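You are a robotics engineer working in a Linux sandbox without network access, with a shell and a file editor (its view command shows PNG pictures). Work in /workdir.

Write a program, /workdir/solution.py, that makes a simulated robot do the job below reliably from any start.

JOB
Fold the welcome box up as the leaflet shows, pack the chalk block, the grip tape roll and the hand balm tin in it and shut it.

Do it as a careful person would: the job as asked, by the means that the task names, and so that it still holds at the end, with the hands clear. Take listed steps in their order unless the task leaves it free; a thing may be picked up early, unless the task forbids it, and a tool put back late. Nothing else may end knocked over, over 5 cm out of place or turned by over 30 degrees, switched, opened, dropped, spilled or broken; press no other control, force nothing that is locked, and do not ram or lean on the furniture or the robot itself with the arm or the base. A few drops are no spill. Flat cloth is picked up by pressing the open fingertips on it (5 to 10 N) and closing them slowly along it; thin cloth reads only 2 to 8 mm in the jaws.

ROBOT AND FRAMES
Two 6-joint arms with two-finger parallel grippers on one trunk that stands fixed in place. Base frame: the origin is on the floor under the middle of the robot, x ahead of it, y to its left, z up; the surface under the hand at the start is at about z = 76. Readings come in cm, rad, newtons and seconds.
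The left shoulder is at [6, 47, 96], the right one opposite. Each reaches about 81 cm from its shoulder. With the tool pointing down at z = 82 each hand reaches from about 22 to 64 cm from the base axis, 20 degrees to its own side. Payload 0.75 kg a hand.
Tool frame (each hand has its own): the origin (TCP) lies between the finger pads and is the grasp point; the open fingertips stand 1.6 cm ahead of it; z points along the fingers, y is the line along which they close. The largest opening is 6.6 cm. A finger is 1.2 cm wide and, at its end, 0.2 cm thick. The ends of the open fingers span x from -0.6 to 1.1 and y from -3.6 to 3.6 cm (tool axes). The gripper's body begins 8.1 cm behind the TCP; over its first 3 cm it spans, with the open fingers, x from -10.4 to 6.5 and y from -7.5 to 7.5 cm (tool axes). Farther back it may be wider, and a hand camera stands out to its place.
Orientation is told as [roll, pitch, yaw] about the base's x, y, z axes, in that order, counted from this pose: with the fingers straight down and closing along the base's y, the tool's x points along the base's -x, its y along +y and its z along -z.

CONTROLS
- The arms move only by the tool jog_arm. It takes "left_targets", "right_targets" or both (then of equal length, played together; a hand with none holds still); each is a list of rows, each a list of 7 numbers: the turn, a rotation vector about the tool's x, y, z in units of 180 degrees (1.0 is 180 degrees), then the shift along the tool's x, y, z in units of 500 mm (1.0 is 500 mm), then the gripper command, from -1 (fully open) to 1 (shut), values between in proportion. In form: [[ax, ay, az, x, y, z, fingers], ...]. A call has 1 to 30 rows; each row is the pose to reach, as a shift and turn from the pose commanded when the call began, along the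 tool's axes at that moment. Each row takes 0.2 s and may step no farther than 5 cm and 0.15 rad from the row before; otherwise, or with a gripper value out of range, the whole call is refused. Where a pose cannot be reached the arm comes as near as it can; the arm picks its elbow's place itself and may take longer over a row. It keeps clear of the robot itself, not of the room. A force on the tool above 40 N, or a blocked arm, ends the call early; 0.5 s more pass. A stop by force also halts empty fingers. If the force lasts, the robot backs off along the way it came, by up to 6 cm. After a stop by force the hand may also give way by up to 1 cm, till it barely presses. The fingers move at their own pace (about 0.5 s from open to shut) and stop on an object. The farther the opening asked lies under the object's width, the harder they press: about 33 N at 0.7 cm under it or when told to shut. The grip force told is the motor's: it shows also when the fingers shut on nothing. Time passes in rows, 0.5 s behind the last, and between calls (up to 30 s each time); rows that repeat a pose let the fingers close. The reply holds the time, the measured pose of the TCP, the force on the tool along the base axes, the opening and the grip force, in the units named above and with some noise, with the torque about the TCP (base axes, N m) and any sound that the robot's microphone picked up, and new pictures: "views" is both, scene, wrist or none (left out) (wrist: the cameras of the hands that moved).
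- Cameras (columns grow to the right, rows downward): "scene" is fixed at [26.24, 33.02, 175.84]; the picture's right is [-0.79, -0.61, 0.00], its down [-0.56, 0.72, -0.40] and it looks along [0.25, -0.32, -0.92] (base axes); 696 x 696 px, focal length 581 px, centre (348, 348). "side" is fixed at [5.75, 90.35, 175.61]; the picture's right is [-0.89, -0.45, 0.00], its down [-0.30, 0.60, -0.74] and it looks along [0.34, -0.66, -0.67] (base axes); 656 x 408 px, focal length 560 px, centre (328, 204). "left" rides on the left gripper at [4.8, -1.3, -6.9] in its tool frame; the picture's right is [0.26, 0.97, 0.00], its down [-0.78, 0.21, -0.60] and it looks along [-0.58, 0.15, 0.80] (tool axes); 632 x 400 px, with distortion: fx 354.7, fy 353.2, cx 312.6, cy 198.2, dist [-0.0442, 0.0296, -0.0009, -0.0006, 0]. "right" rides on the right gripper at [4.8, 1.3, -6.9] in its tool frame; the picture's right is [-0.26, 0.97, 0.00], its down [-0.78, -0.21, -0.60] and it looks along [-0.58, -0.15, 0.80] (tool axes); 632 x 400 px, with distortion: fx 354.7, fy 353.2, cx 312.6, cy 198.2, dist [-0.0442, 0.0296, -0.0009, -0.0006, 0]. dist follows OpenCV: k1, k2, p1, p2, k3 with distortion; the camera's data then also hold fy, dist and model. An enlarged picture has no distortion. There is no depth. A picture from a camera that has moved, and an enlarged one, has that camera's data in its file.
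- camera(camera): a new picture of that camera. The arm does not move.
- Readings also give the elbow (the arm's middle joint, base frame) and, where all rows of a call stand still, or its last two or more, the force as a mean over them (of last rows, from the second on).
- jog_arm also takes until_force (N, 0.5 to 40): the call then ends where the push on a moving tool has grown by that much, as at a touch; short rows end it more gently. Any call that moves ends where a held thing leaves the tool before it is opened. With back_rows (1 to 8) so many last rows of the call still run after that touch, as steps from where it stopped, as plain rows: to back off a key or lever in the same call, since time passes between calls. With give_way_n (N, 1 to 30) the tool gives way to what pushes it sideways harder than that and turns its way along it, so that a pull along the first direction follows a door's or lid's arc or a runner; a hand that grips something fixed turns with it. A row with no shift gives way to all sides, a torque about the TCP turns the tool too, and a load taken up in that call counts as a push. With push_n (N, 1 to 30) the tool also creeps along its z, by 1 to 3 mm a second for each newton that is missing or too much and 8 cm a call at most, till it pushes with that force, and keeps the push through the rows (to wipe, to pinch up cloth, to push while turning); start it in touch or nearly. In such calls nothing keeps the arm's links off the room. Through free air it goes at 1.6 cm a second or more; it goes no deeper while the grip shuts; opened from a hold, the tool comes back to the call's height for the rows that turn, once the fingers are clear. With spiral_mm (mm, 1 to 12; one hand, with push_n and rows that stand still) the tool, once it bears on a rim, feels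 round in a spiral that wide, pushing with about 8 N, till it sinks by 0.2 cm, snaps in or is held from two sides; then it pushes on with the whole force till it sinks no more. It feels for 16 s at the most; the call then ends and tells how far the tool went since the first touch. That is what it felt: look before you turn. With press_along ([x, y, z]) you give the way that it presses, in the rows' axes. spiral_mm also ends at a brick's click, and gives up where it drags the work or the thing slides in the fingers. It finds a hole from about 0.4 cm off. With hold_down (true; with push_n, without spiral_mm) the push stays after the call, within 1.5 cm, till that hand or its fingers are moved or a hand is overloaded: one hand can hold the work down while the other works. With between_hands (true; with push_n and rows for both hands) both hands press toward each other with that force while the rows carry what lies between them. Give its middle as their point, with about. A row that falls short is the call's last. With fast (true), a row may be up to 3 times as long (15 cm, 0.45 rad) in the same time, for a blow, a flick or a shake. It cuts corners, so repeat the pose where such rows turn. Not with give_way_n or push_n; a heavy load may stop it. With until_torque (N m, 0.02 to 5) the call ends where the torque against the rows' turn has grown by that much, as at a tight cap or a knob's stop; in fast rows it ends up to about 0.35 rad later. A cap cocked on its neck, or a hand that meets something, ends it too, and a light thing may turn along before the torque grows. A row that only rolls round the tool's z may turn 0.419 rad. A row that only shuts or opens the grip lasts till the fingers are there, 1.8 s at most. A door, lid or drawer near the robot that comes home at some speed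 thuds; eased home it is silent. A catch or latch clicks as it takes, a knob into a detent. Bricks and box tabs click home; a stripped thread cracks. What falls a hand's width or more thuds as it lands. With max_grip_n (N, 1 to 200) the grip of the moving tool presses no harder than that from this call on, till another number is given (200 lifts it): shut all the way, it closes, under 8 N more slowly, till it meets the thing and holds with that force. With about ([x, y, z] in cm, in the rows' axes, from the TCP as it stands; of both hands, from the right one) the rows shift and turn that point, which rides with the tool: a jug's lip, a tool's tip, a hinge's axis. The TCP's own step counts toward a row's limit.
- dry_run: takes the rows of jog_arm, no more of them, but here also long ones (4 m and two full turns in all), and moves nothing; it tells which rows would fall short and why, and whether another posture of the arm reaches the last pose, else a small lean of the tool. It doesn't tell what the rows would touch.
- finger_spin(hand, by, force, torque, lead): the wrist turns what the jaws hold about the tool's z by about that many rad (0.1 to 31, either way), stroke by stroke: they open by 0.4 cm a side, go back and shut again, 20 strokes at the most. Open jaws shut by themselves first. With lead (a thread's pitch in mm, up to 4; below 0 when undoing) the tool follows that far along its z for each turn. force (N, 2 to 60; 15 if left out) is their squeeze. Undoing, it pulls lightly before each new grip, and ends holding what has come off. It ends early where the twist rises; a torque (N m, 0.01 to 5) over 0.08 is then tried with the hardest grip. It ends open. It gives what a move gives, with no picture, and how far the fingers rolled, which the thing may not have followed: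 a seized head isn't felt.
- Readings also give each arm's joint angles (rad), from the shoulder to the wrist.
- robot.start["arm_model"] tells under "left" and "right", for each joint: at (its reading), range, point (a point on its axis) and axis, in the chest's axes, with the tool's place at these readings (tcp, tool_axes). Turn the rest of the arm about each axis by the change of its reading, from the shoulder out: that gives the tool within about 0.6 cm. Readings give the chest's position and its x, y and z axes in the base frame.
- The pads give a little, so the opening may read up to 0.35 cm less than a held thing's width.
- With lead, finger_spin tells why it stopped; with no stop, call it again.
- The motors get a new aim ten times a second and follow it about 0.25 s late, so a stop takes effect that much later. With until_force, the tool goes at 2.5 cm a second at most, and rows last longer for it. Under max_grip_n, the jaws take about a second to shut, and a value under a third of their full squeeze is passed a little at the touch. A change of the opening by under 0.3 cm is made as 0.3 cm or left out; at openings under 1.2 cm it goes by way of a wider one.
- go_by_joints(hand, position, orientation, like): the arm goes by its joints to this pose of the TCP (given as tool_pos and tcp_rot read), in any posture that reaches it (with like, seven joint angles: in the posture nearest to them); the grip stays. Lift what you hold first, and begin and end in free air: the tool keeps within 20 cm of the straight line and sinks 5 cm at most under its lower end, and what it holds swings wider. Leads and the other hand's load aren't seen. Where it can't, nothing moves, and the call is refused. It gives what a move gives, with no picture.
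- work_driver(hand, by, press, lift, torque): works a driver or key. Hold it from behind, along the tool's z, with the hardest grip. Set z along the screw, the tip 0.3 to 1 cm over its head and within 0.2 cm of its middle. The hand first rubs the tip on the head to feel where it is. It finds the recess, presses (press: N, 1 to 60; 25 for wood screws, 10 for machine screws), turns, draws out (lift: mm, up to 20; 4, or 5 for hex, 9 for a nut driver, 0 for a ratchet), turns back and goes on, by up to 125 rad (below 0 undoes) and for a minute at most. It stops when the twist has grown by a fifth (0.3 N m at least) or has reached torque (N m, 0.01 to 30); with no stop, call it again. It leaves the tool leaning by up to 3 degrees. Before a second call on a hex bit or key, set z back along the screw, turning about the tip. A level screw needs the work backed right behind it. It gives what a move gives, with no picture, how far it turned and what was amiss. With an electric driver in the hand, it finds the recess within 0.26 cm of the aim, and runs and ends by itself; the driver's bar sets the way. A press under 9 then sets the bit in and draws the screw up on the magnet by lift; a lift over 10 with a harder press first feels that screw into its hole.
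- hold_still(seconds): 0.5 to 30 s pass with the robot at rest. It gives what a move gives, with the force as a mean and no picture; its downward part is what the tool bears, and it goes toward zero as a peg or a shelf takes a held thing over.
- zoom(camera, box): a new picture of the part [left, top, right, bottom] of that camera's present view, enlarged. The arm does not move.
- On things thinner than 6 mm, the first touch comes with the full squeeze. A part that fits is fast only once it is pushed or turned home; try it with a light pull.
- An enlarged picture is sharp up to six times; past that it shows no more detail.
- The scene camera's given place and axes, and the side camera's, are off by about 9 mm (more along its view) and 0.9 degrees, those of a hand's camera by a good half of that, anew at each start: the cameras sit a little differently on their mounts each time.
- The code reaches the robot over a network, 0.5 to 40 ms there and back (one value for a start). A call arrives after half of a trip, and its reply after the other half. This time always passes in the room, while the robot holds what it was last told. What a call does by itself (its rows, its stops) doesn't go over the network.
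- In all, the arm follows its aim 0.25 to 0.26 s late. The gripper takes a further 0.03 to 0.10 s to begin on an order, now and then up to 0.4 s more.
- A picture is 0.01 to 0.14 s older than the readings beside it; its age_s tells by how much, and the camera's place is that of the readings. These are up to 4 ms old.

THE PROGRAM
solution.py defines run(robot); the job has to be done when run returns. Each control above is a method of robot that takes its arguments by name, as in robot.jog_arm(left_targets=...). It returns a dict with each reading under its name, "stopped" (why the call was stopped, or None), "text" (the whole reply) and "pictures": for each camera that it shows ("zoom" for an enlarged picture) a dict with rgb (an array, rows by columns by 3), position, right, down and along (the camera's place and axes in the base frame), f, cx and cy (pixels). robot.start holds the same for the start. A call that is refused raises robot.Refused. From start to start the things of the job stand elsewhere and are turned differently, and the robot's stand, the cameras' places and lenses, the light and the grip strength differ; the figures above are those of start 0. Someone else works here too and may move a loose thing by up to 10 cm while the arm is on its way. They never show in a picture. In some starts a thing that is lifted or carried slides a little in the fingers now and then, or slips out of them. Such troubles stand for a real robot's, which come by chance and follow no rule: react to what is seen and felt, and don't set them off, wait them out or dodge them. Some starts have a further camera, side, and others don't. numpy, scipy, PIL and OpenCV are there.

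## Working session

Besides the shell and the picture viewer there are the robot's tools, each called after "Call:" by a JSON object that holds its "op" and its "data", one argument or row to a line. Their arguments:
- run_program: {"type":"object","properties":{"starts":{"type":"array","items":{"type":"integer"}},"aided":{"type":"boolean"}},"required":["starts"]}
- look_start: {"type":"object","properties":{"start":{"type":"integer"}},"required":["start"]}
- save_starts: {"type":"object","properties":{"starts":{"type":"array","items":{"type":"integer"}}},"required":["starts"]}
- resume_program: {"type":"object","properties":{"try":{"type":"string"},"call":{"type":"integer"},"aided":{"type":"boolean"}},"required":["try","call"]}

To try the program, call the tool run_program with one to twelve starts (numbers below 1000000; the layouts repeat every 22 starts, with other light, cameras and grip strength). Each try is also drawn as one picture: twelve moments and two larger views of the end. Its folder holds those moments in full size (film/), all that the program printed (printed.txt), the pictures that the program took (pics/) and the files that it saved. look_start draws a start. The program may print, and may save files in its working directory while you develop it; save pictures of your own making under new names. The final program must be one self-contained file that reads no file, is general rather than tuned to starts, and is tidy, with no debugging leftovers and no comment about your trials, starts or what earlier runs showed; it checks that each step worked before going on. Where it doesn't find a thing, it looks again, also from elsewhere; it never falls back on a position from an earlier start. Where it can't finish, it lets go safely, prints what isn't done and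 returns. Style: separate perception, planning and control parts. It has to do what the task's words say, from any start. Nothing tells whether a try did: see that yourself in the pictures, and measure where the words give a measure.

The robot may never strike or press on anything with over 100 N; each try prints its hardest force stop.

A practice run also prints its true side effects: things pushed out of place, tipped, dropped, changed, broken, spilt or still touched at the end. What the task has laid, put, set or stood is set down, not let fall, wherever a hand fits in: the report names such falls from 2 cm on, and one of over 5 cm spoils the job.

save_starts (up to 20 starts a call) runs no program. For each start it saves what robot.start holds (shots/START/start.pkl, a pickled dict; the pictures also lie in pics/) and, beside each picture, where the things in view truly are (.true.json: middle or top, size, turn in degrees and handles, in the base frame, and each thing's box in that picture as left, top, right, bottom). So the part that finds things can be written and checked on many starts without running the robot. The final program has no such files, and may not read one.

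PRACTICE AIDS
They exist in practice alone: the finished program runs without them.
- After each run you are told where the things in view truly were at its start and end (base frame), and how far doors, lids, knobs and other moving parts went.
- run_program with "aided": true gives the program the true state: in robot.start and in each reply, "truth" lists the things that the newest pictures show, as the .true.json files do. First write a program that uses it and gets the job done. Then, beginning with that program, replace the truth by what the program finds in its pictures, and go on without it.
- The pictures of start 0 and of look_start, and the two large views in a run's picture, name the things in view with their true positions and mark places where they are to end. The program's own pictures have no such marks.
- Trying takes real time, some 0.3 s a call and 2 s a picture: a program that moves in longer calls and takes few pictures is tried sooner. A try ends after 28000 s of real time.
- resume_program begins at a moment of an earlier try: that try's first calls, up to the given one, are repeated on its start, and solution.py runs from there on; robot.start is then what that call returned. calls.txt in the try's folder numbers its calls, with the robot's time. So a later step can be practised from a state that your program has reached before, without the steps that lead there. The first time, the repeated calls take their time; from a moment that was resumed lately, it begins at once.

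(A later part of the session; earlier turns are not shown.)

View /workdir/v/end.png

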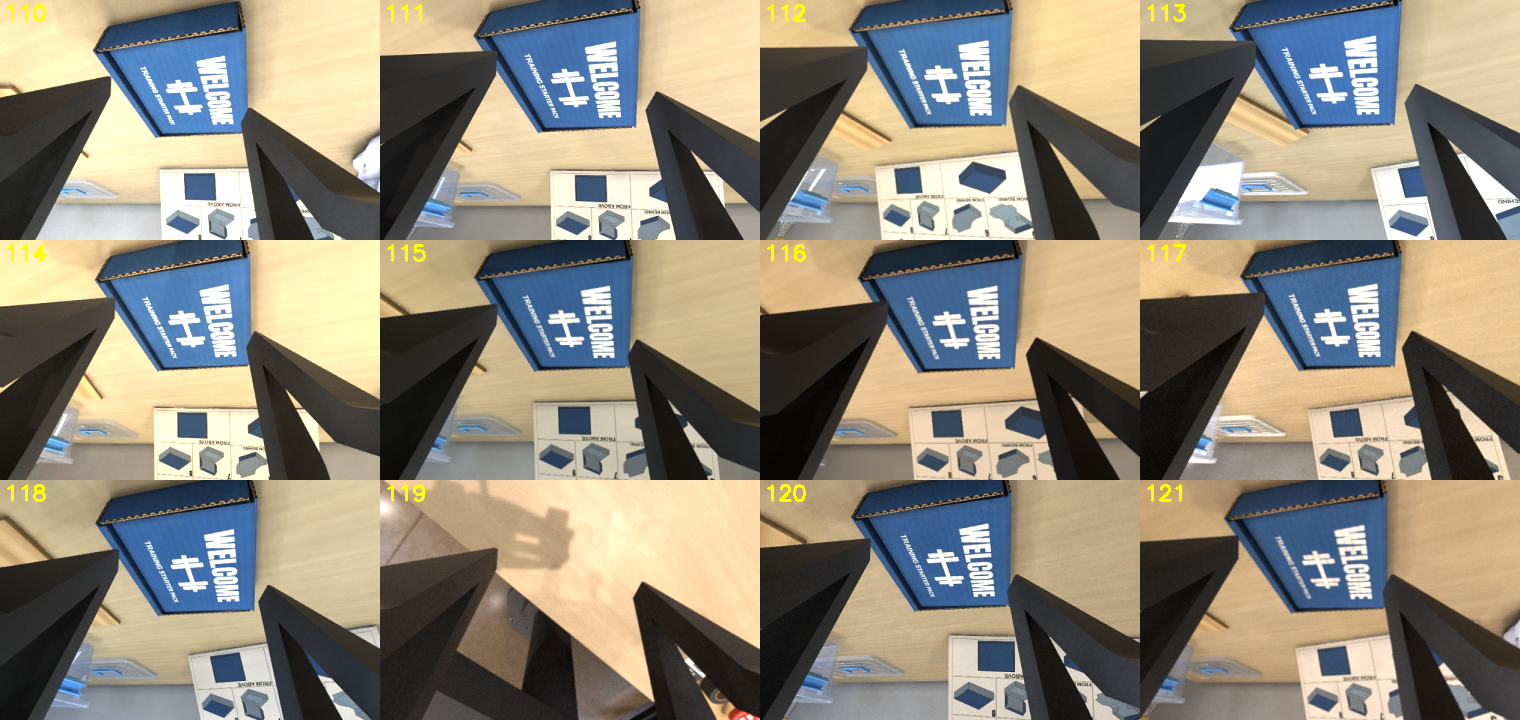

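View /workdir/v/m.png

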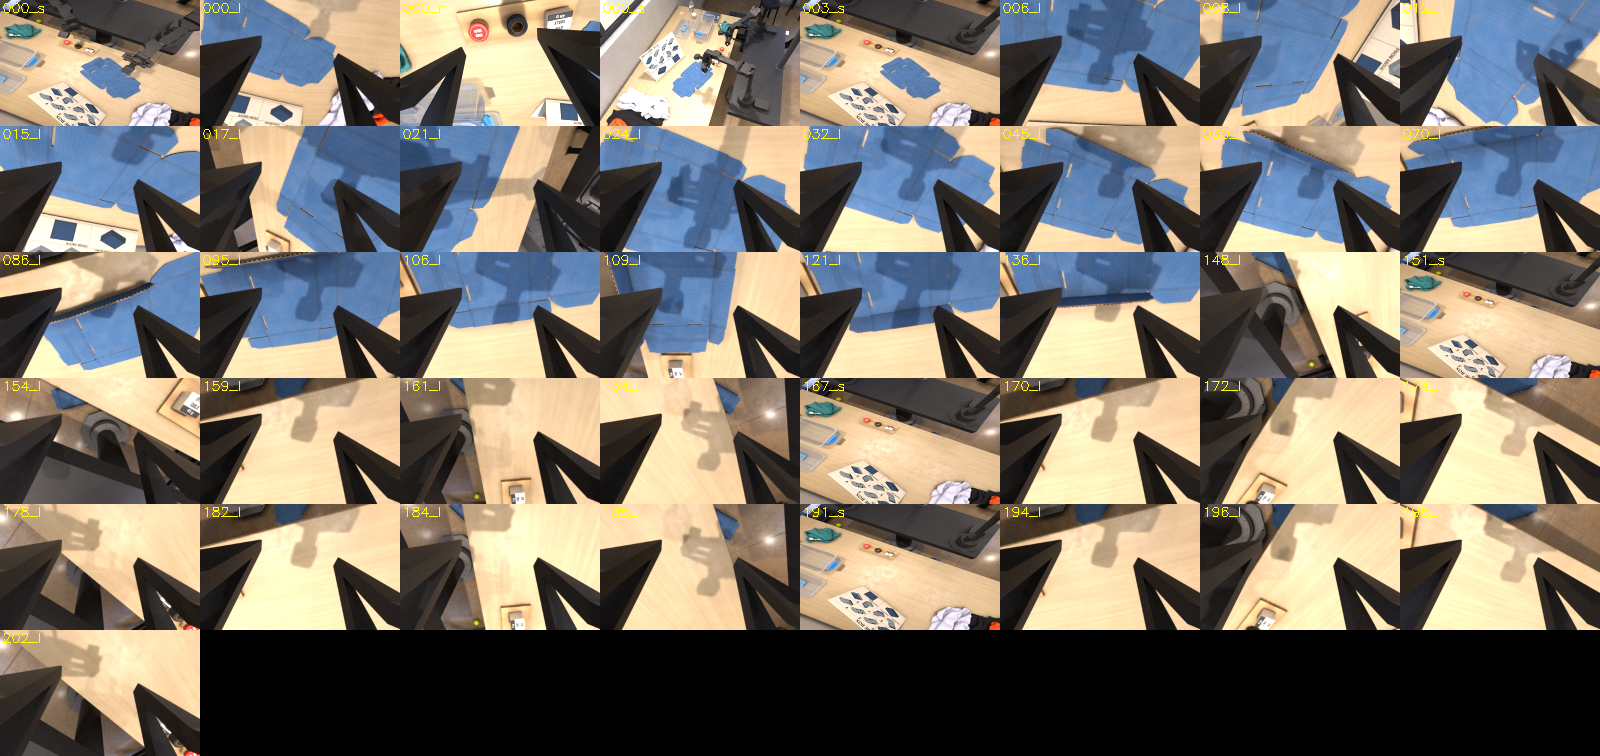

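```bash
cd /workdir && ls && cmp solution.py old/v100/solution.py && wc -l *.py
```

```text
a_geo.py
b_see.py
b_see_old.py
bends.py
c.sh
c_plan.py
cal0.py
crop.py
d_hand.py
dev.py
e.py
e_job.py
e_roll.py
e_shut.py
e_whole.py
fin.sh
fit0.py
fitarm.py
geo.py
lg.sh
lib0.py
lib1.py
log.txt
mk.py
mk.sh
montage.py
old
p.py
pics
pin.py
pin2.py
plot.py
rect.py
runs
sh.sh
sheet.py
shots
sm.sh
solution.py
start0
sub.py
t2.py
t3.py
t_clear.py
t_col.py
t_data.py
t_find.py
t_force.py
t_force2.py
t_force3.py
t_g3.py
t_g4.py
t_goods.py
t_goods2.py
t_log.py
t_obs.py
t_pin.py
t_pin3.py
t_plan.py
t_reach.py
t_rep.py
t_see.py
t_shut.py
t_tuck.py
t_wide.py
top.py
v
   342 a_geo.py
   492 b_see.py
   292 b_see_old.py
    20 bends.py
   462 c_plan.py
    32 cal0.py
     9 crop.py
   155 d_hand.py
   149 dev.py
     1 e.py
   529 e_job.py
    29 e_roll.py
    28 e_shut.py
     1 e_whole.py
    68 fit0.py
    51 fitarm.py
   108 geo.py
    85 lib0.py
   127 lib1.py
    14 mk.py
    17 montage.py
    88 p.py
    14 pin.py
    19 pin2.py
    12 plot.py
    19 rect.py
    10 sheet.py
  1969 solution.py
     2 sub.py
     3 t2.py
     9 t3.py
    10 t_clear.py
    19 t_col.py
     6 t_data.py
     6 t_find.py
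    26 t_force.py
    16 t_force2.py
    21 t_force3.py
    24 t_g3.py
    18 t_g4.py
    23 t_goods.py
    25 t_goods2.py
    14 t_log.py
     7 t_obs.py
    25 t_pin.py
    26 t_pin3.py
    14 t_plan.py
    15 t_reach.py
    19 t_rep.py
    18 t_see.py
    16 t_shut.py
    17 t_tuck.py
    17 t_wide.py
    13 top.py
  5551 total
```

```bash
cd /workdir && cat e_job.py
```

```text
# ----------------------------------------------------------------------------------------------
# Control: looking
# ----------------------------------------------------------------------------------------------

class Lookout:
    """Takes the cameras to where they are needed, and keeps what is known of the box and the goods."""

    VIEWS = {'left': ((0, 10, 0), (-90, 5, 30), (90, 5, -30), (0, -15, 0), (-90, 5, -30), (90, 5, 30), (0, 30, 0)),
             'right': ((0, -15, 0), (-90, 5, 45), (90, 5, -45), (-45, -15, 30), (45, -15, -30), (0, -35, 0))}

    def __init__(self, robot):
        self.robot = robot
        self.left, self.right = Hand(robot, 'left'), Hand(robot, 'right')
        self.tracker = Tracker({'left': self.left.model, 'right': self.right.model}, Box(45, 20, 0))
        self.clutter, self.goods, self.fallen = None, {}, set()

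    @property
    def box(self):
        return self.tracker.box

    @property
    def clear_height(self):
        return max(self.box.height + 3, TABLE + 9)

    def view(self, camera, reply=None):
        return self.tracker.view_of(camera, self.robot.camera(camera=camera)['pictures'][camera], reply)

    def overview(self):
        self.left.park()
        self.right.park()
        return self.view('scene')

    def view_by(self, hand, pose):
        (self.right if hand is self.left else self.left).park()
        hand.travel(pose, self.clear_height, wait=1)
        return self.view(hand.name, hand.reply)

    def survey(self):
        """Finds the flat blank, and what else is on the table."""
        for _ in range(3):
            view = self.overview()
            self.tracker.expect(TableMap(view, view.given).find(self.box, np.arange(-180, 180, 4.0)))
            if self.tracker.observe(view):
                break
        self.clutter = TableMap(view, self.tracker.pose_of(view)).clutter(self.box)

    def calibrate(self, hand, target):
        """Looks at the box from many sides, which shows how far the hand truly is from where it is read."""
        seen = 0
        for twist, lean, roll in self.VIEWS[hand.name]:
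            pose = view_from(hand.model, self.box.at(*target), twist, 24, lean, roll, self.box.height + 3)
            seen += bool(pose) and self.tracker.observe(self.view_by(hand, pose))
        if seen < 2:
            raise Trouble('the %s hand does not make out the box' % hand.name)

    def inspect(self, target, *names, lean=10):
        """Looks at a point of the box, from ever other places, until the box and these creases are made out."""
        hand, seen = self.left, False
        local = (target - self.box.origin) @ self.box.axes
        for twist in (0, -80, 80, None, 0, -40, 40, -120):
            if twist is None:
                seen = seen or self.relocate()
                continue
            pose = view_from(hand.model, self.box.at(*local), twist, 26, lean, lowest=self.box.height + 3)
            if pose and self.tracker.observe(self.view_by(hand, pose)):
                seen = True
                if all(self.tracker.doubt(name) < 2 for name in names):
                    return
        if not seen or any(self.tracker.doubt(name) > 5 for name in names):
            raise Trouble('the box is not made out')

    def approach(self, hand, step, distance):
        """Stops short of a step and looks from there, since an arm's errors are known best in a posture that it looked from."""
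        self.tracker.observe(self.view_by(hand, step.withdrawn(distance, OPEN)))

    def relocate(self):
        """Seeks the box all round where it should be; tells whether it is found."""
        self.tracker.expect(self.box, 7.0, stirred=2.0)
        return self.tracker.observe(self.overview())

    def others(self, name):
        return [good for good in self.goods.values() if good.name != name]

    def sight(self, view, name, near, spread, barred=()):
        """Seeks a good in a picture, but not where another one is, and notes where it is. Unless it stays near where it
        was, it may lie on the board or on the table."""
        finder = GoodsFinder(view, self.tracker.pose_of(view))
        terms = spread, [*barred, *(other.place for other in self.others(name))], name in self.fallen
        good = finder.find(name, near, *terms)
        if good and name in self.goods and (over_box(self.box, good) or norm(good.place - near) > 2.5):
            level = TABLE + (CARD if over_box(self.box, good) else BOARD / 2 * (near[2] > TABLE))
            good = finder.find(name, np.append(near[:2], level), *terms)
        if good:
            self.goods[name] = good
        return good

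    def seek(self, *names, doubted=()):
        """Finds goods where they were last, or else anywhere that an arm reaches: from above, then with each hand.
        What the view from above shows at a doubted place is passed over."""
        overview = self.overview()
        for name in names:
            near = self.goods[name].place if name in self.goods else np.array([42.0, -5.0, TABLE + BOARD])
            spots = ((self.right, *near[:2]), (self.left, *self.box.origin[:2]), (self.right, 36, -8), (self.right, 52, -12),
                     (self.left, 36, 8), (self.left, 52, 12))
            poses = [(hand, view_from(hand.model, np.array([max(x, 36), y, TABLE]), 0, 32, lowest=self.box.height + 3))
                     for hand, x, y in spots]
            if not self.sight(overview, name, near, 28, doubted) and not any(
                    self.sight(self.view_by(hand, pose), name, near, 28) for hand, pose in poses if pose):
                raise Trouble('the %s is not found' % name)


# ----------------------------------------------------------------------------------------------
# Control: the job
# ----------------------------------------------------------------------------------------------

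SIDES = 'left side', 'right side'
LOCKED = {'front': 89.5, 'top': 88, 'inner': 92, 'left side': 89.3, 'right side': 89.3, 'left front ear': 90, 'right front ear': 90}


class Job(Lookout):

    def tow(self, name, x, y, yaw):
        """Takes the box by a side wall, which that also stands up, and slides it to about this place."""
        hand = self.left
        route = [self.box] + slide_route(self.clutter, self.box, self.box.moved(x, y, yaw), hand.model.shoulder)
        setting, held = easiest(hand.model, [towing(route, name, facing) for facing in (1, -1)], lambda plan: plan[1])
        hand.travel(setting[0], self.box.height + 2)
        hand.follow(setting[1:], pace=1.5)
        hand.follow(held[:1], wait=3, max_grip_n=20)
        hand.follow(held[1:], pace=1.5)
        hand.let_go(2.4, 5)
        self.tracker.expect(route[-1], 1.5, stirred=2.0)
        self.inspect(self.box.at(0, 3))

    def drag_nearer(self):
        hand, box = self.left, self.box
        nearer = box.origin + 8 * unit((hand.model.shoulder - box.origin) * [1, 1, 0])
        route = [box] + slide_route(self.clutter, box, box.moved(*nearer[:2], box.yaw), hand.model.shoulder)
        setting, along = dragging(route, hand.model.shoulder)
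        hand.travel(setting[0], box.height + 5)
        hand.follow(setting[1:] + along, wait=1)
        hand.let_go(OPEN, 4)
        self.tracker.expect(route[-1], 3.0, stirred=1.0)
        self.inspect(self.box.at(0, 3))

    def keep_at(self, x, y, yaw, slack):
        """Tows the box to this place unless it is within so many cm of it."""
        for _ in range(2):
            if norm(self.box.origin[:2] - (x, y)) + abs(wrap(self.box.yaw - yaw)) / 4 <= slack:
                return
            self.tow(max(SIDES, key=lambda name: min(self.box.angles[name], 65)), x, y, yaw)
            slack += 4

    def stroke(self, setting, stroke, pinching=False, dwell=0):
        """Sets a tip down, bends a flap, and comes back as far as the flap springs back; tells whether nothing stopped it."""
        hand, steps = self.left, list(stroke.values())
        hand.travel(setting[0], self.box.height + 2)
        if pinching:
            whole = (hand.follow(setting[1:], pace=0.4, wait=1) and hand.grip(0, wait=5, max_grip_n=8)
                     and hand.follow([step.using(0) for step in steps]))
        else:
            whole = (hand.follow(setting[1:2], pace=1.5) and hand.follow(setting[2:] + steps[:1], pace=0.5, wait=2, max_grip_n=8)
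                     and hand.follow([step for angle, step in stroke.items() if angle < 100] or steps[:1], pace=0.5)
                     and hand.follow([step for angle, step in stroke.items() if angle >= 100] or steps[-1:], pace=0.5, wait=1,
                                     max_grip_n=20))
        self.note('bent to %.0f' % max(stroke))
        if whole and (hand.gap > 4 or not pinching):
            if dwell:
                self.robot.hold_still(seconds=dwell)
            back = [step.using(force=step.force / 3) for angle, step in stroke.items() if angle > 0.55 * max(stroke) - 12]
            hand.follow(back[::-2])
        hand.let_go(min(hand.gap + 0.8, OPEN))
        return whole

    def fold_flap(self, name, least, top, dwell=8, place=None):
        """Bends a flap as far as the top angle, again and again, until it rests at the least angle or more. After a stop
        the inner tip presses less. The outer tip is raised if that is not enough or if the blank slid, and lowered if it
        missed the edge."""
        model, stops, dip = self.left.model, 0, 0.0
        for _ in range(10):
            if self.box.angles[name] >= least:
                return
            if place:
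                self.keep_at(*place)
            rest = self.box.angles[name]
            jaws = easiest_stance(model, self.box, [name], rest < 8)
            firm = max(firmness(jaws, model.shoulder, rest < 8) - 3 * stops, LIGHTEST)
            if rest < 8:
                overhang = max(4.75 * cosd(self.box.angles['top']), 0) if name == 'front' else 0.0
                whole = self.stroke(*pinch(jaws, SHAPES[name], max(rest, 0), overhang, firm, dip), pinching=True)
            else:
                whole = self.stroke(*sweep(jaws, SHAPES[name], rest, top, firm), dwell=dwell)
            self.tracker.expect(self.box, 1.0, [((name,), 0, 110)] + [(('top',), 55, 105)] * (name == 'front'), 1.0)
            self.inspect(jaws.pivot - 3 * jaws.out, name)
            if not whole:
                stops, dip = stops + 1, dip - 0.5 * (firm == LIGHTEST)
            elif (jaws.pivot - self.box.crease(name)[0]) @ jaws.out > 0.5:
                dip -= 0.7
            elif self.box.angles[name] < rest + 3:
                dip += 0.9
        if self.box.angles[name] < least - 4:
            raise Trouble('the %s does not stay up' % name)

    def fold_ear(self, name, least, top, dwell=0):
        for _ in range(4):
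            if self.box.angles[name] >= least:
                return
            plans = [ear_sweep(self.box, name, facing, self.box.angles[name], top) for facing in (1, -1)]
            self.stroke(*easiest(self.left.model, plans), dwell=dwell)
            self.tracker.expect(self.box, 1.0, [((name,), 0, 110)], 2.0)
            self.inspect(self.box.crease(name)[0], name)
        if self.box.angles[name] < least - 4:
            raise Trouble('the %s does not stay in' % name)

    def find_blank(self):
        self.survey()
        self.tracker.lock({'inner': 0})
        self.calibrate(self.left, (0, 3))

    def fold_sides(self):
        """One side is raised where the blank lies; it is the handle by which the blank comes to a free place."""
        model = self.left.model
        if max(self.box.angles[name] for name in SIDES) < 45:
            for _ in range(2):
                if max(ease(model, sweeping(jaws)) for jaws in stances(self.box, SIDES)) < 0.18:
                    self.drag_nearer()
            self.fold_flap(easiest_stance(model, self.box, SIDES).name, 45, 146)
        self.keep_at(42, 30, 0, 3)
        for name in SIDES:
            self.fold_flap(name, 80, 146, place=(41, 30, 0, 8))

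    def fold_ears(self):
        for name in ('left front ear', 'left back ear', 'right front ear', 'right back ear'):
            self.keep_at(41, 30, 0, 8)
            self.fold_ear(name, 65, 145)

    def fold_front(self):
        """The crease below the wall's top is bent while the card still lies flat, where the table backs it."""
        if self.box.angles['front'] < 8:
            self.fold_flap('top', 76, 172, place=(40, 34, 0, 10))
        self.fold_flap('front', 42, 92, place=(40, 37, 0, 11))

    def roll_over(self):
        for name in SIDES:
            self.tow(name, 40, 22, 5)
        self.calibrate(self.right, (0, 0))
        for _ in range(3):
            if not self.left.clicks and (self.box.doubled or self.press_inner_wall()):
                for along in (4.5, -4.5, 4.5, -4.5):
                    if self.left.clicks >= 2 or not self.seat_tabs(Jaws(self.box, 'front', 1, 0, along), True):
                        break
            if self.left.clicks:
                self.tracker.lock(LOCKED)
                self.tracker.expect(self.box, 1.0, stirred=2.0)
                return self.inspect(self.box.at(0, 0))
            self.tracker.lock({})
            self.tracker.expect(self.box, 1.5, [(('front',), 35, 92), (('top',), 60, 100), (('inner',), 0, 105)], 3.0)
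            self.inspect(self.box.at(0, -5), 'front')
            self.keep_at(40, 22, 5, 2.5)
        raise Trouble('the tabs do not click home')

    def press_inner_wall(self):
        """The left hand holds the front wall up, the right presses the inner wall over the ears, the left takes it home.
        Tells whether the inner wall came down."""
        left, right, box = self.left, self.right, self.box
        jaws = Jaws(box, 'front', 1, 20, -2.3)
        (setting, holding), (around, squeeze) = holding_up(jaws, box.angles['front']), squeezing(box, jaws)
        pressing = easiest(right.model, [pressing_over(box, tilt, lean) for tilt in range(10, 50, 5) for lean in (25, 32)])
        left.park()
        right.travel(pressing[0].withdrawn(9, 0), TABLE + 18)
        left.travel(setting[0], box.height + 2)
        left.follow(setting[1:2], pace=1.5)
        left.follow(setting[2:] + holding[:1], pace=0.5, wait=2, max_grip_n=8)
        left.follow(holding, pace=0.5, wait=1); self.note('held')
        right.follow(pressing, pace=0.3, wait=1); self.note('pressing')
        left.let_go(OPEN, 5)
        left.travel(around[0], TABLE + 7)
        self.note('above')
        left.follow(around[1:2], pace=0.4, wait=1, max_grip_n=200); self.note('wide')
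        left.follow(around[2:] + squeeze[:2], pace=0.3, wait=1); self.note('on it')
        right.follow([pressing[-1].withdrawn(12)], pace=1.5)
        for step in squeeze[2:]:
            if left.lag[2] > 0.9:
                left.let_go(left.gap + 1)
                return False
            left.follow([step], pace=0.3, wait=1)
        self.note('down')
        return self.seat_tabs(jaws)

    def seat_tabs(self, jaws, anew=False):
        """Squeezes the double wall at its foot and rocks it, so that the tabs drop into their slots as it is let go.
        Tells whether the jaws closed on both walls."""
        hand = self.left
        if anew:
            around = jaws.middle(-0.3, 0.3, 90, 3.5)
            hand.travel(around.withdrawn(6), TABLE + 7)
            hand.follow([around])
        hand.grip(0, wait=6, max_grip_n=200)
        for rocks in range(5):
            if rocks >= 2 and hand.gap < 0.9:
                break
            for roll in (6, 0):
                hand.follow([jaws.middle(0.2 - hand.gap / 2, 0.25 + hand.gap / 2 * sind(roll), 90 - roll, 0)], pace=0.3, wait=2)
        self.note('squeezed %.2f' % hand.gap)
        closed = 0.6 < hand.gap < 1.3
        hand.grip(hand.gap + 0.8)
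        hand.let_go(hand.gap + 1.4)
        return closed

    def fold_lid_flaps(self):
        self.fold_flap('right wing', 86, 150, place=(42, 26, -3, 4))
        self.fold_flap('left wing', 86, 150, place=(45, 26, -8, 4))
        self.fold_flap('flap', 50, 112, 0, (44, 25, -5, 6))

    def pin_down(self):
        """The right hand presses on the front wall, and begins again if it slips off. Returns the step above the wall."""
        hand = self.right
        tilt = easiest(hand.model, range(35, 60, 5), lambda tilt: pinning(self.box, tilt), 0.2)
        for inward in (0, 0.4, 0.7, -0.4):
            self.approach(hand, pinning(self.box, tilt)[0], 8)
            above, on, pressing = pinning(self.box, tilt, inward)
            hand.follow([above], pace=1.5)
            if hand.follow([on], pace=0.25, wait=1) and hand.follow([pressing], wait=3) and hand.lag[2] > -0.7:
                return above
            hand.let_go(on.opening, 8)
            self.tracker.expect(self.box, 0.7)
        raise Trouble('the right hand slips off the front wall')

    def raise_back(self):
        """The right hand holds the box down while the left lifts the lid by its flap."""
        left, right = self.left, self.right
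        for _ in range(2):
            for name in ('left back ear', 'right back ear'):
                if self.box.angles['back'] < 15 and self.box.angles[name] < 82:
                    self.keep_at(43, 26, -5, 5)
                    self.fold_ear(name, 83, 150, 8)
            self.keep_at(41, 20, -12, 2)
            above, box = self.pin_down(), self.box
            setting, lift, crease = easiest(left.model, [lifting(box, facing, lean) for lean in (25, 15) for facing in (-1, 1)])
            left.travel(setting[0], box.height + 4)
            left.follow(setting[1:])
            left.follow(lift[:1], wait=4, max_grip_n=20)
            if left.follow(lift, wait=1):
                self.note('raised')
                self.robot.hold_still(seconds=8)
                left.follow(crease[:9], wait=5); self.note('creased')
                left.follow(crease[9:], wait=1)
            left.let_go(3.0)
            right.follow([above, above.withdrawn(9)], pace=1.5)
            self.tracker.expect(box.bent({'back': 46, 'lid': 25, 'flap': 47}), 0.7, [(('back',), 0, 70), (('lid',), 0, 60)], 2.0)
            self.inspect(box.at(0, 5, 4), 'back', 'lid')
            if self.box.angles['back'] > 35 and self.box.closure > 60:
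                return
        if self.box.angles['back'] < 18 or self.box.closure < 50:
            raise Trouble('the back wall does not stay up')

    def topple(self, hand, good):
        """Lays a good flat that stands on its rim, with its top up if the arm can do that."""
        ways = (0, -20, 42), (180, 42, -20), (180, -20, 42), (0, 42, -20)
        setting, turning = easiest(hand.model, [toppling(good, good.yaw + twist, *tilts) for twist, *tilts in ways], enough=0.1)
        hand.travel(setting[0], self.clear_height)
        if hand.follow(setting[1:], wait=1) and hand.grip(0, wait=6, max_grip_n=15):
            hand.follow(turning, wait=1)
        self.note('toppled', hand.name)
        hand.let_go(OPEN, 7)

    def carry(self, hand, name, tilts, place, facing, height):
        """Looks at a good from close by, takes it and sets it down at a place; one that stands on its rim is only laid flat.
        Tells whether it was set down."""
        was = self.goods[name]
        way = easiest(hand.model, grasps(hand.model, was, self.others(name), self.box, tilts),
                      lambda way: carrying(was.place, place, facing, height, *way), 0.15)
        good = self.sight(self.view_by(hand, carrying(was.place, place, facing, height, *way)[0]), name, was.place, 12)
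        if good is None or norm(good.place - was.place) > 2.5:
            return False
        if good.on_rim:
            self.topple(hand, good)
            return False
        turned, opening = wrap(4 * (good.yaw - was.yaw)) / 4 * (name == CHALK), way[2]
        _, held, above, laid = carrying(good.place, place, facing, height, way[0] + turned, *way[1:])
        hand.follow([held.withdrawn(5, opening), held.using(opening)], wait=1)
        width = 4.0 if name == CHALK else 4.5
        if hand.lag[2] < 0.8 and hand.grip(0, wait=6, max_grip_n=15) and hand.gap > width - 0.4:
            self.note('taken', hand.name)
            self.goods[name] = Good(name, *(good.place + place) / 2)
            if hand.travel(above, above.tip[2]) and hand.gap > 2.0 and hand.follow([laid], pace=0.8, wait=1):
                hand.settle(laid)
                self.note('laid', hand.name)
                self.goods[name], opening = Good(name, *place, facing + 90 * (hand.gap > 4.4)), hand.gap + 1.0
                hand.grip(opening)
                hand.let_go(opening, 7)
                return True
        self.fallen.add(name)
        hand.let_go(opening, 7)
        return False

    def pack(self, name):
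        """The left hand packs a good; what lies beyond its reach the right hand brings nearer first."""
        left, right = self.left, self.right
        for _ in range(8):
            good, others = self.goods[name], self.others(name)
            if packed(self.box, good):
                return
            if max(ease(left.model, [gripping(good.place, *way[:2]).withdrawn(back) for back in (0, 8)])
                   for way in grasps(left.model, good, others, self.box, (10, 25))) < 0.12:
                spot = handover_place(self.clutter, self.box, others + [good], (left.model.shoulder, right.model.shoulder))
                if self.carry(right, name, (10, 20, 30, 40), spot, atan2d(*(spot - left.model.shoulder)[1::-1]) + 90, 4.6):
                    continue
            else:
                slot = slot_for(self.box, name, [other for other in others if over_box(self.box, other)])
                if self.carry(left, name, (10, 18, 25), slot, self.box.yaw, 5.6):
                    self.tracker.expect(self.box, 0.5, stirred=1.0)
                    self.inspect(self.box.at(0, 1))
                    if self.sight(self.view('left', left.reply), name, slot, 9):
                        continue
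            self.seek(name, doubted=[good.place] * (self.goods[name] is good))
        raise Trouble('the %s is not in the box' % name)

    def pack_all(self):
        self.seek(TIN, ROLL, CHALK)
        for name in (CHALK, ROLL, TIN):
            self.pack(name)

    def shut(self):
        """A lid that has sprung up is seen from above; one that stands ajar shows best from low down, against the table."""
        swung = [(('back',), 4.5, 87), (('lid',), 5, 95), (('flap',), 25, 85)]
        for lever in (2.0, 1.6, 2.3, 1.8):
            if self.box.closure < 48:
                self.raise_back()
            if self.box.closure < 110:
                self.keep_at(41, 20, -12, 6)
            box = self.box
            self.lower_lid(lever)
            self.tracker.expect(box.bent({'back': 50, 'lid': 45, 'flap': 70}), 0.8, swung, 2.0)
            self.tracker.observe(self.overview())
            for lean in (-20, 10):
                self.tracker.expect(self.box, 0.5, swung)
                self.inspect(box.at(0, 0, 4), 'lid', lean=lean)
                if self.box.closure > 177 and self.tracker.borne_out(PANELS, 30, 0.8):
                    return
        raise Trouble('the lid does not stay shut')

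    def lower_lid(self, lever):
        """The left hand brings the lid down against the right, which then tucks the flap in and presses the lid home."""
        left, right = self.left, self.right
        tilt = easiest(right.model, (40, 45, 50, 55), lambda tilt: steps_in(tucking(lowered(self.box, 0 * UP), tilt, lever)), 0.2)
        self.approach(right, touching(self.box, tilt, -6.0, 6.0), 7)
        box = self.box
        setting, stroke = easiest(left.model, [cupping(box, facing, lean) for lean in (0, 15, -15, 30, -30) for facing in (-1, 1)])
        stop = [touching(box, tilt, y, 3.2) for y in (-8.5, -7.35)]
        left.travel(setting[0], box.height + 3)
        right.follow(stop, wait=1)
        if not (left.follow(setting[1:], pace=1.5) and left.follow(stroke[:3], pace=0.6, wait=1)):
            right.follow([stop[0], stop[0].withdrawn(8)])
            return left.let_go(OPEN, 12)
        self.note('lid 62')
        lag = left.lag
        tuck, guide, press = tucking(lowered(box, lag), tilt, lever)
        away = stop[0].shifted(-2.5 * box.axes[:, 1])
        right.follow([stop[0], away, away.shifted((tuck[0].tip - away.tip) * UP), tuck[0]], pace=1.5)
        right.follow(tuck[1:], pace=0.4, wait=1); self.note('flap in', 'right')
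        for guiding, lowering in zip(guide, stroke[3:]):
            left.follow([lowering], pace=0.4, wait=1)
            right.follow([guiding], pace=0.4, wait=1); self.note('lowered', 'right')
        right.settle(guide[-1], 0.8); self.note('settled', 'right')
        tucked = (right.actual.tip[2] < guide[-1].tip[2] + 0.7 and left.follow(stroke[-2:-1], pace=0.4, wait=2)
                  and left.lag[2] < lag[2] + 1.0)
        self.note('deeper', 'right')
        if not tucked:
            left.follow(stroke[2:3], pace=0.6)
        right.follow([guide[-1].shifted(-1.2 * box.axes[:, 1]), guide[-1].withdrawn(4)], pace=0.6)
        if tucked:
            left.follow(stroke[-1:], pace=0.4, wait=2); self.note('off', 'right')
            right.follow(press, pace=0.6, wait=1)
            right.settle(press[-1]); self.note('pressed', 'right')
            self.robot.hold_still(seconds=8)
        else:
            right.follow(stop[:1])
            left.follow(stroke[2::-1])
        left.let_go(OPEN, 12)
        right.follow([right.meant.shifted(3 * UP), press[0].withdrawn(8)])

    def recover(self):
        """Lets go of everything and finds out afresh how the box lies."""
        for hand in (self.left, self.right):
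            if not hand.parked and hand.aim:
                hand.let_go(min(hand.gap + 1.5, OPEN))
        self.tracker.expect(self.box, 1.5, stirred=4.0)
        self.inspect(self.box.at(0, 0))

    def attempt(self, stage):
        """Does a stage of the job, beginning it again after trouble; returns what kept it from being done, if anything."""
        trouble = None
        for _ in range(3):
            try:
                if trouble and self.clutter is not None:
                    self.recover()
                return stage()
            except (Trouble, self.robot.Refused) as new:
                trouble = new
                self.note('TROUBLE %s' % new)
        return trouble

    def withdraw(self):
        for hand in (self.left, self.right):
            with contextlib.suppress(Trouble, self.robot.Refused):
                if not hand.parked and hand.aim and hand.squeeze > 3:
                    hand.let_go(OPEN)
                hand.park()

    def note(self, what, camera='left'):
        pass


def run(robot):
    job = Job(robot)
    stages = [('finding the blank', job.find_blank), ('folding up the sides', job.fold_sides),
              ('folding in the ears', job.fold_ears), ('folding up the front wall', job.fold_front),
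              ('rolling the inner wall over', job.roll_over), ("creasing the lid's wings and flap", job.fold_lid_flaps),
              ('folding up the back wall', job.raise_back), ('packing the goods', job.pack_all), ('shutting the box', job.shut)]
    while stages:
        trouble = job.attempt(stages[0][1])
        if trouble:
            print('Stopped, as %s. Not done: %s.' % (trouble, '; '.join(what for what, _ in stages)))
            break
        stages.pop(0)
    job.withdraw()
```

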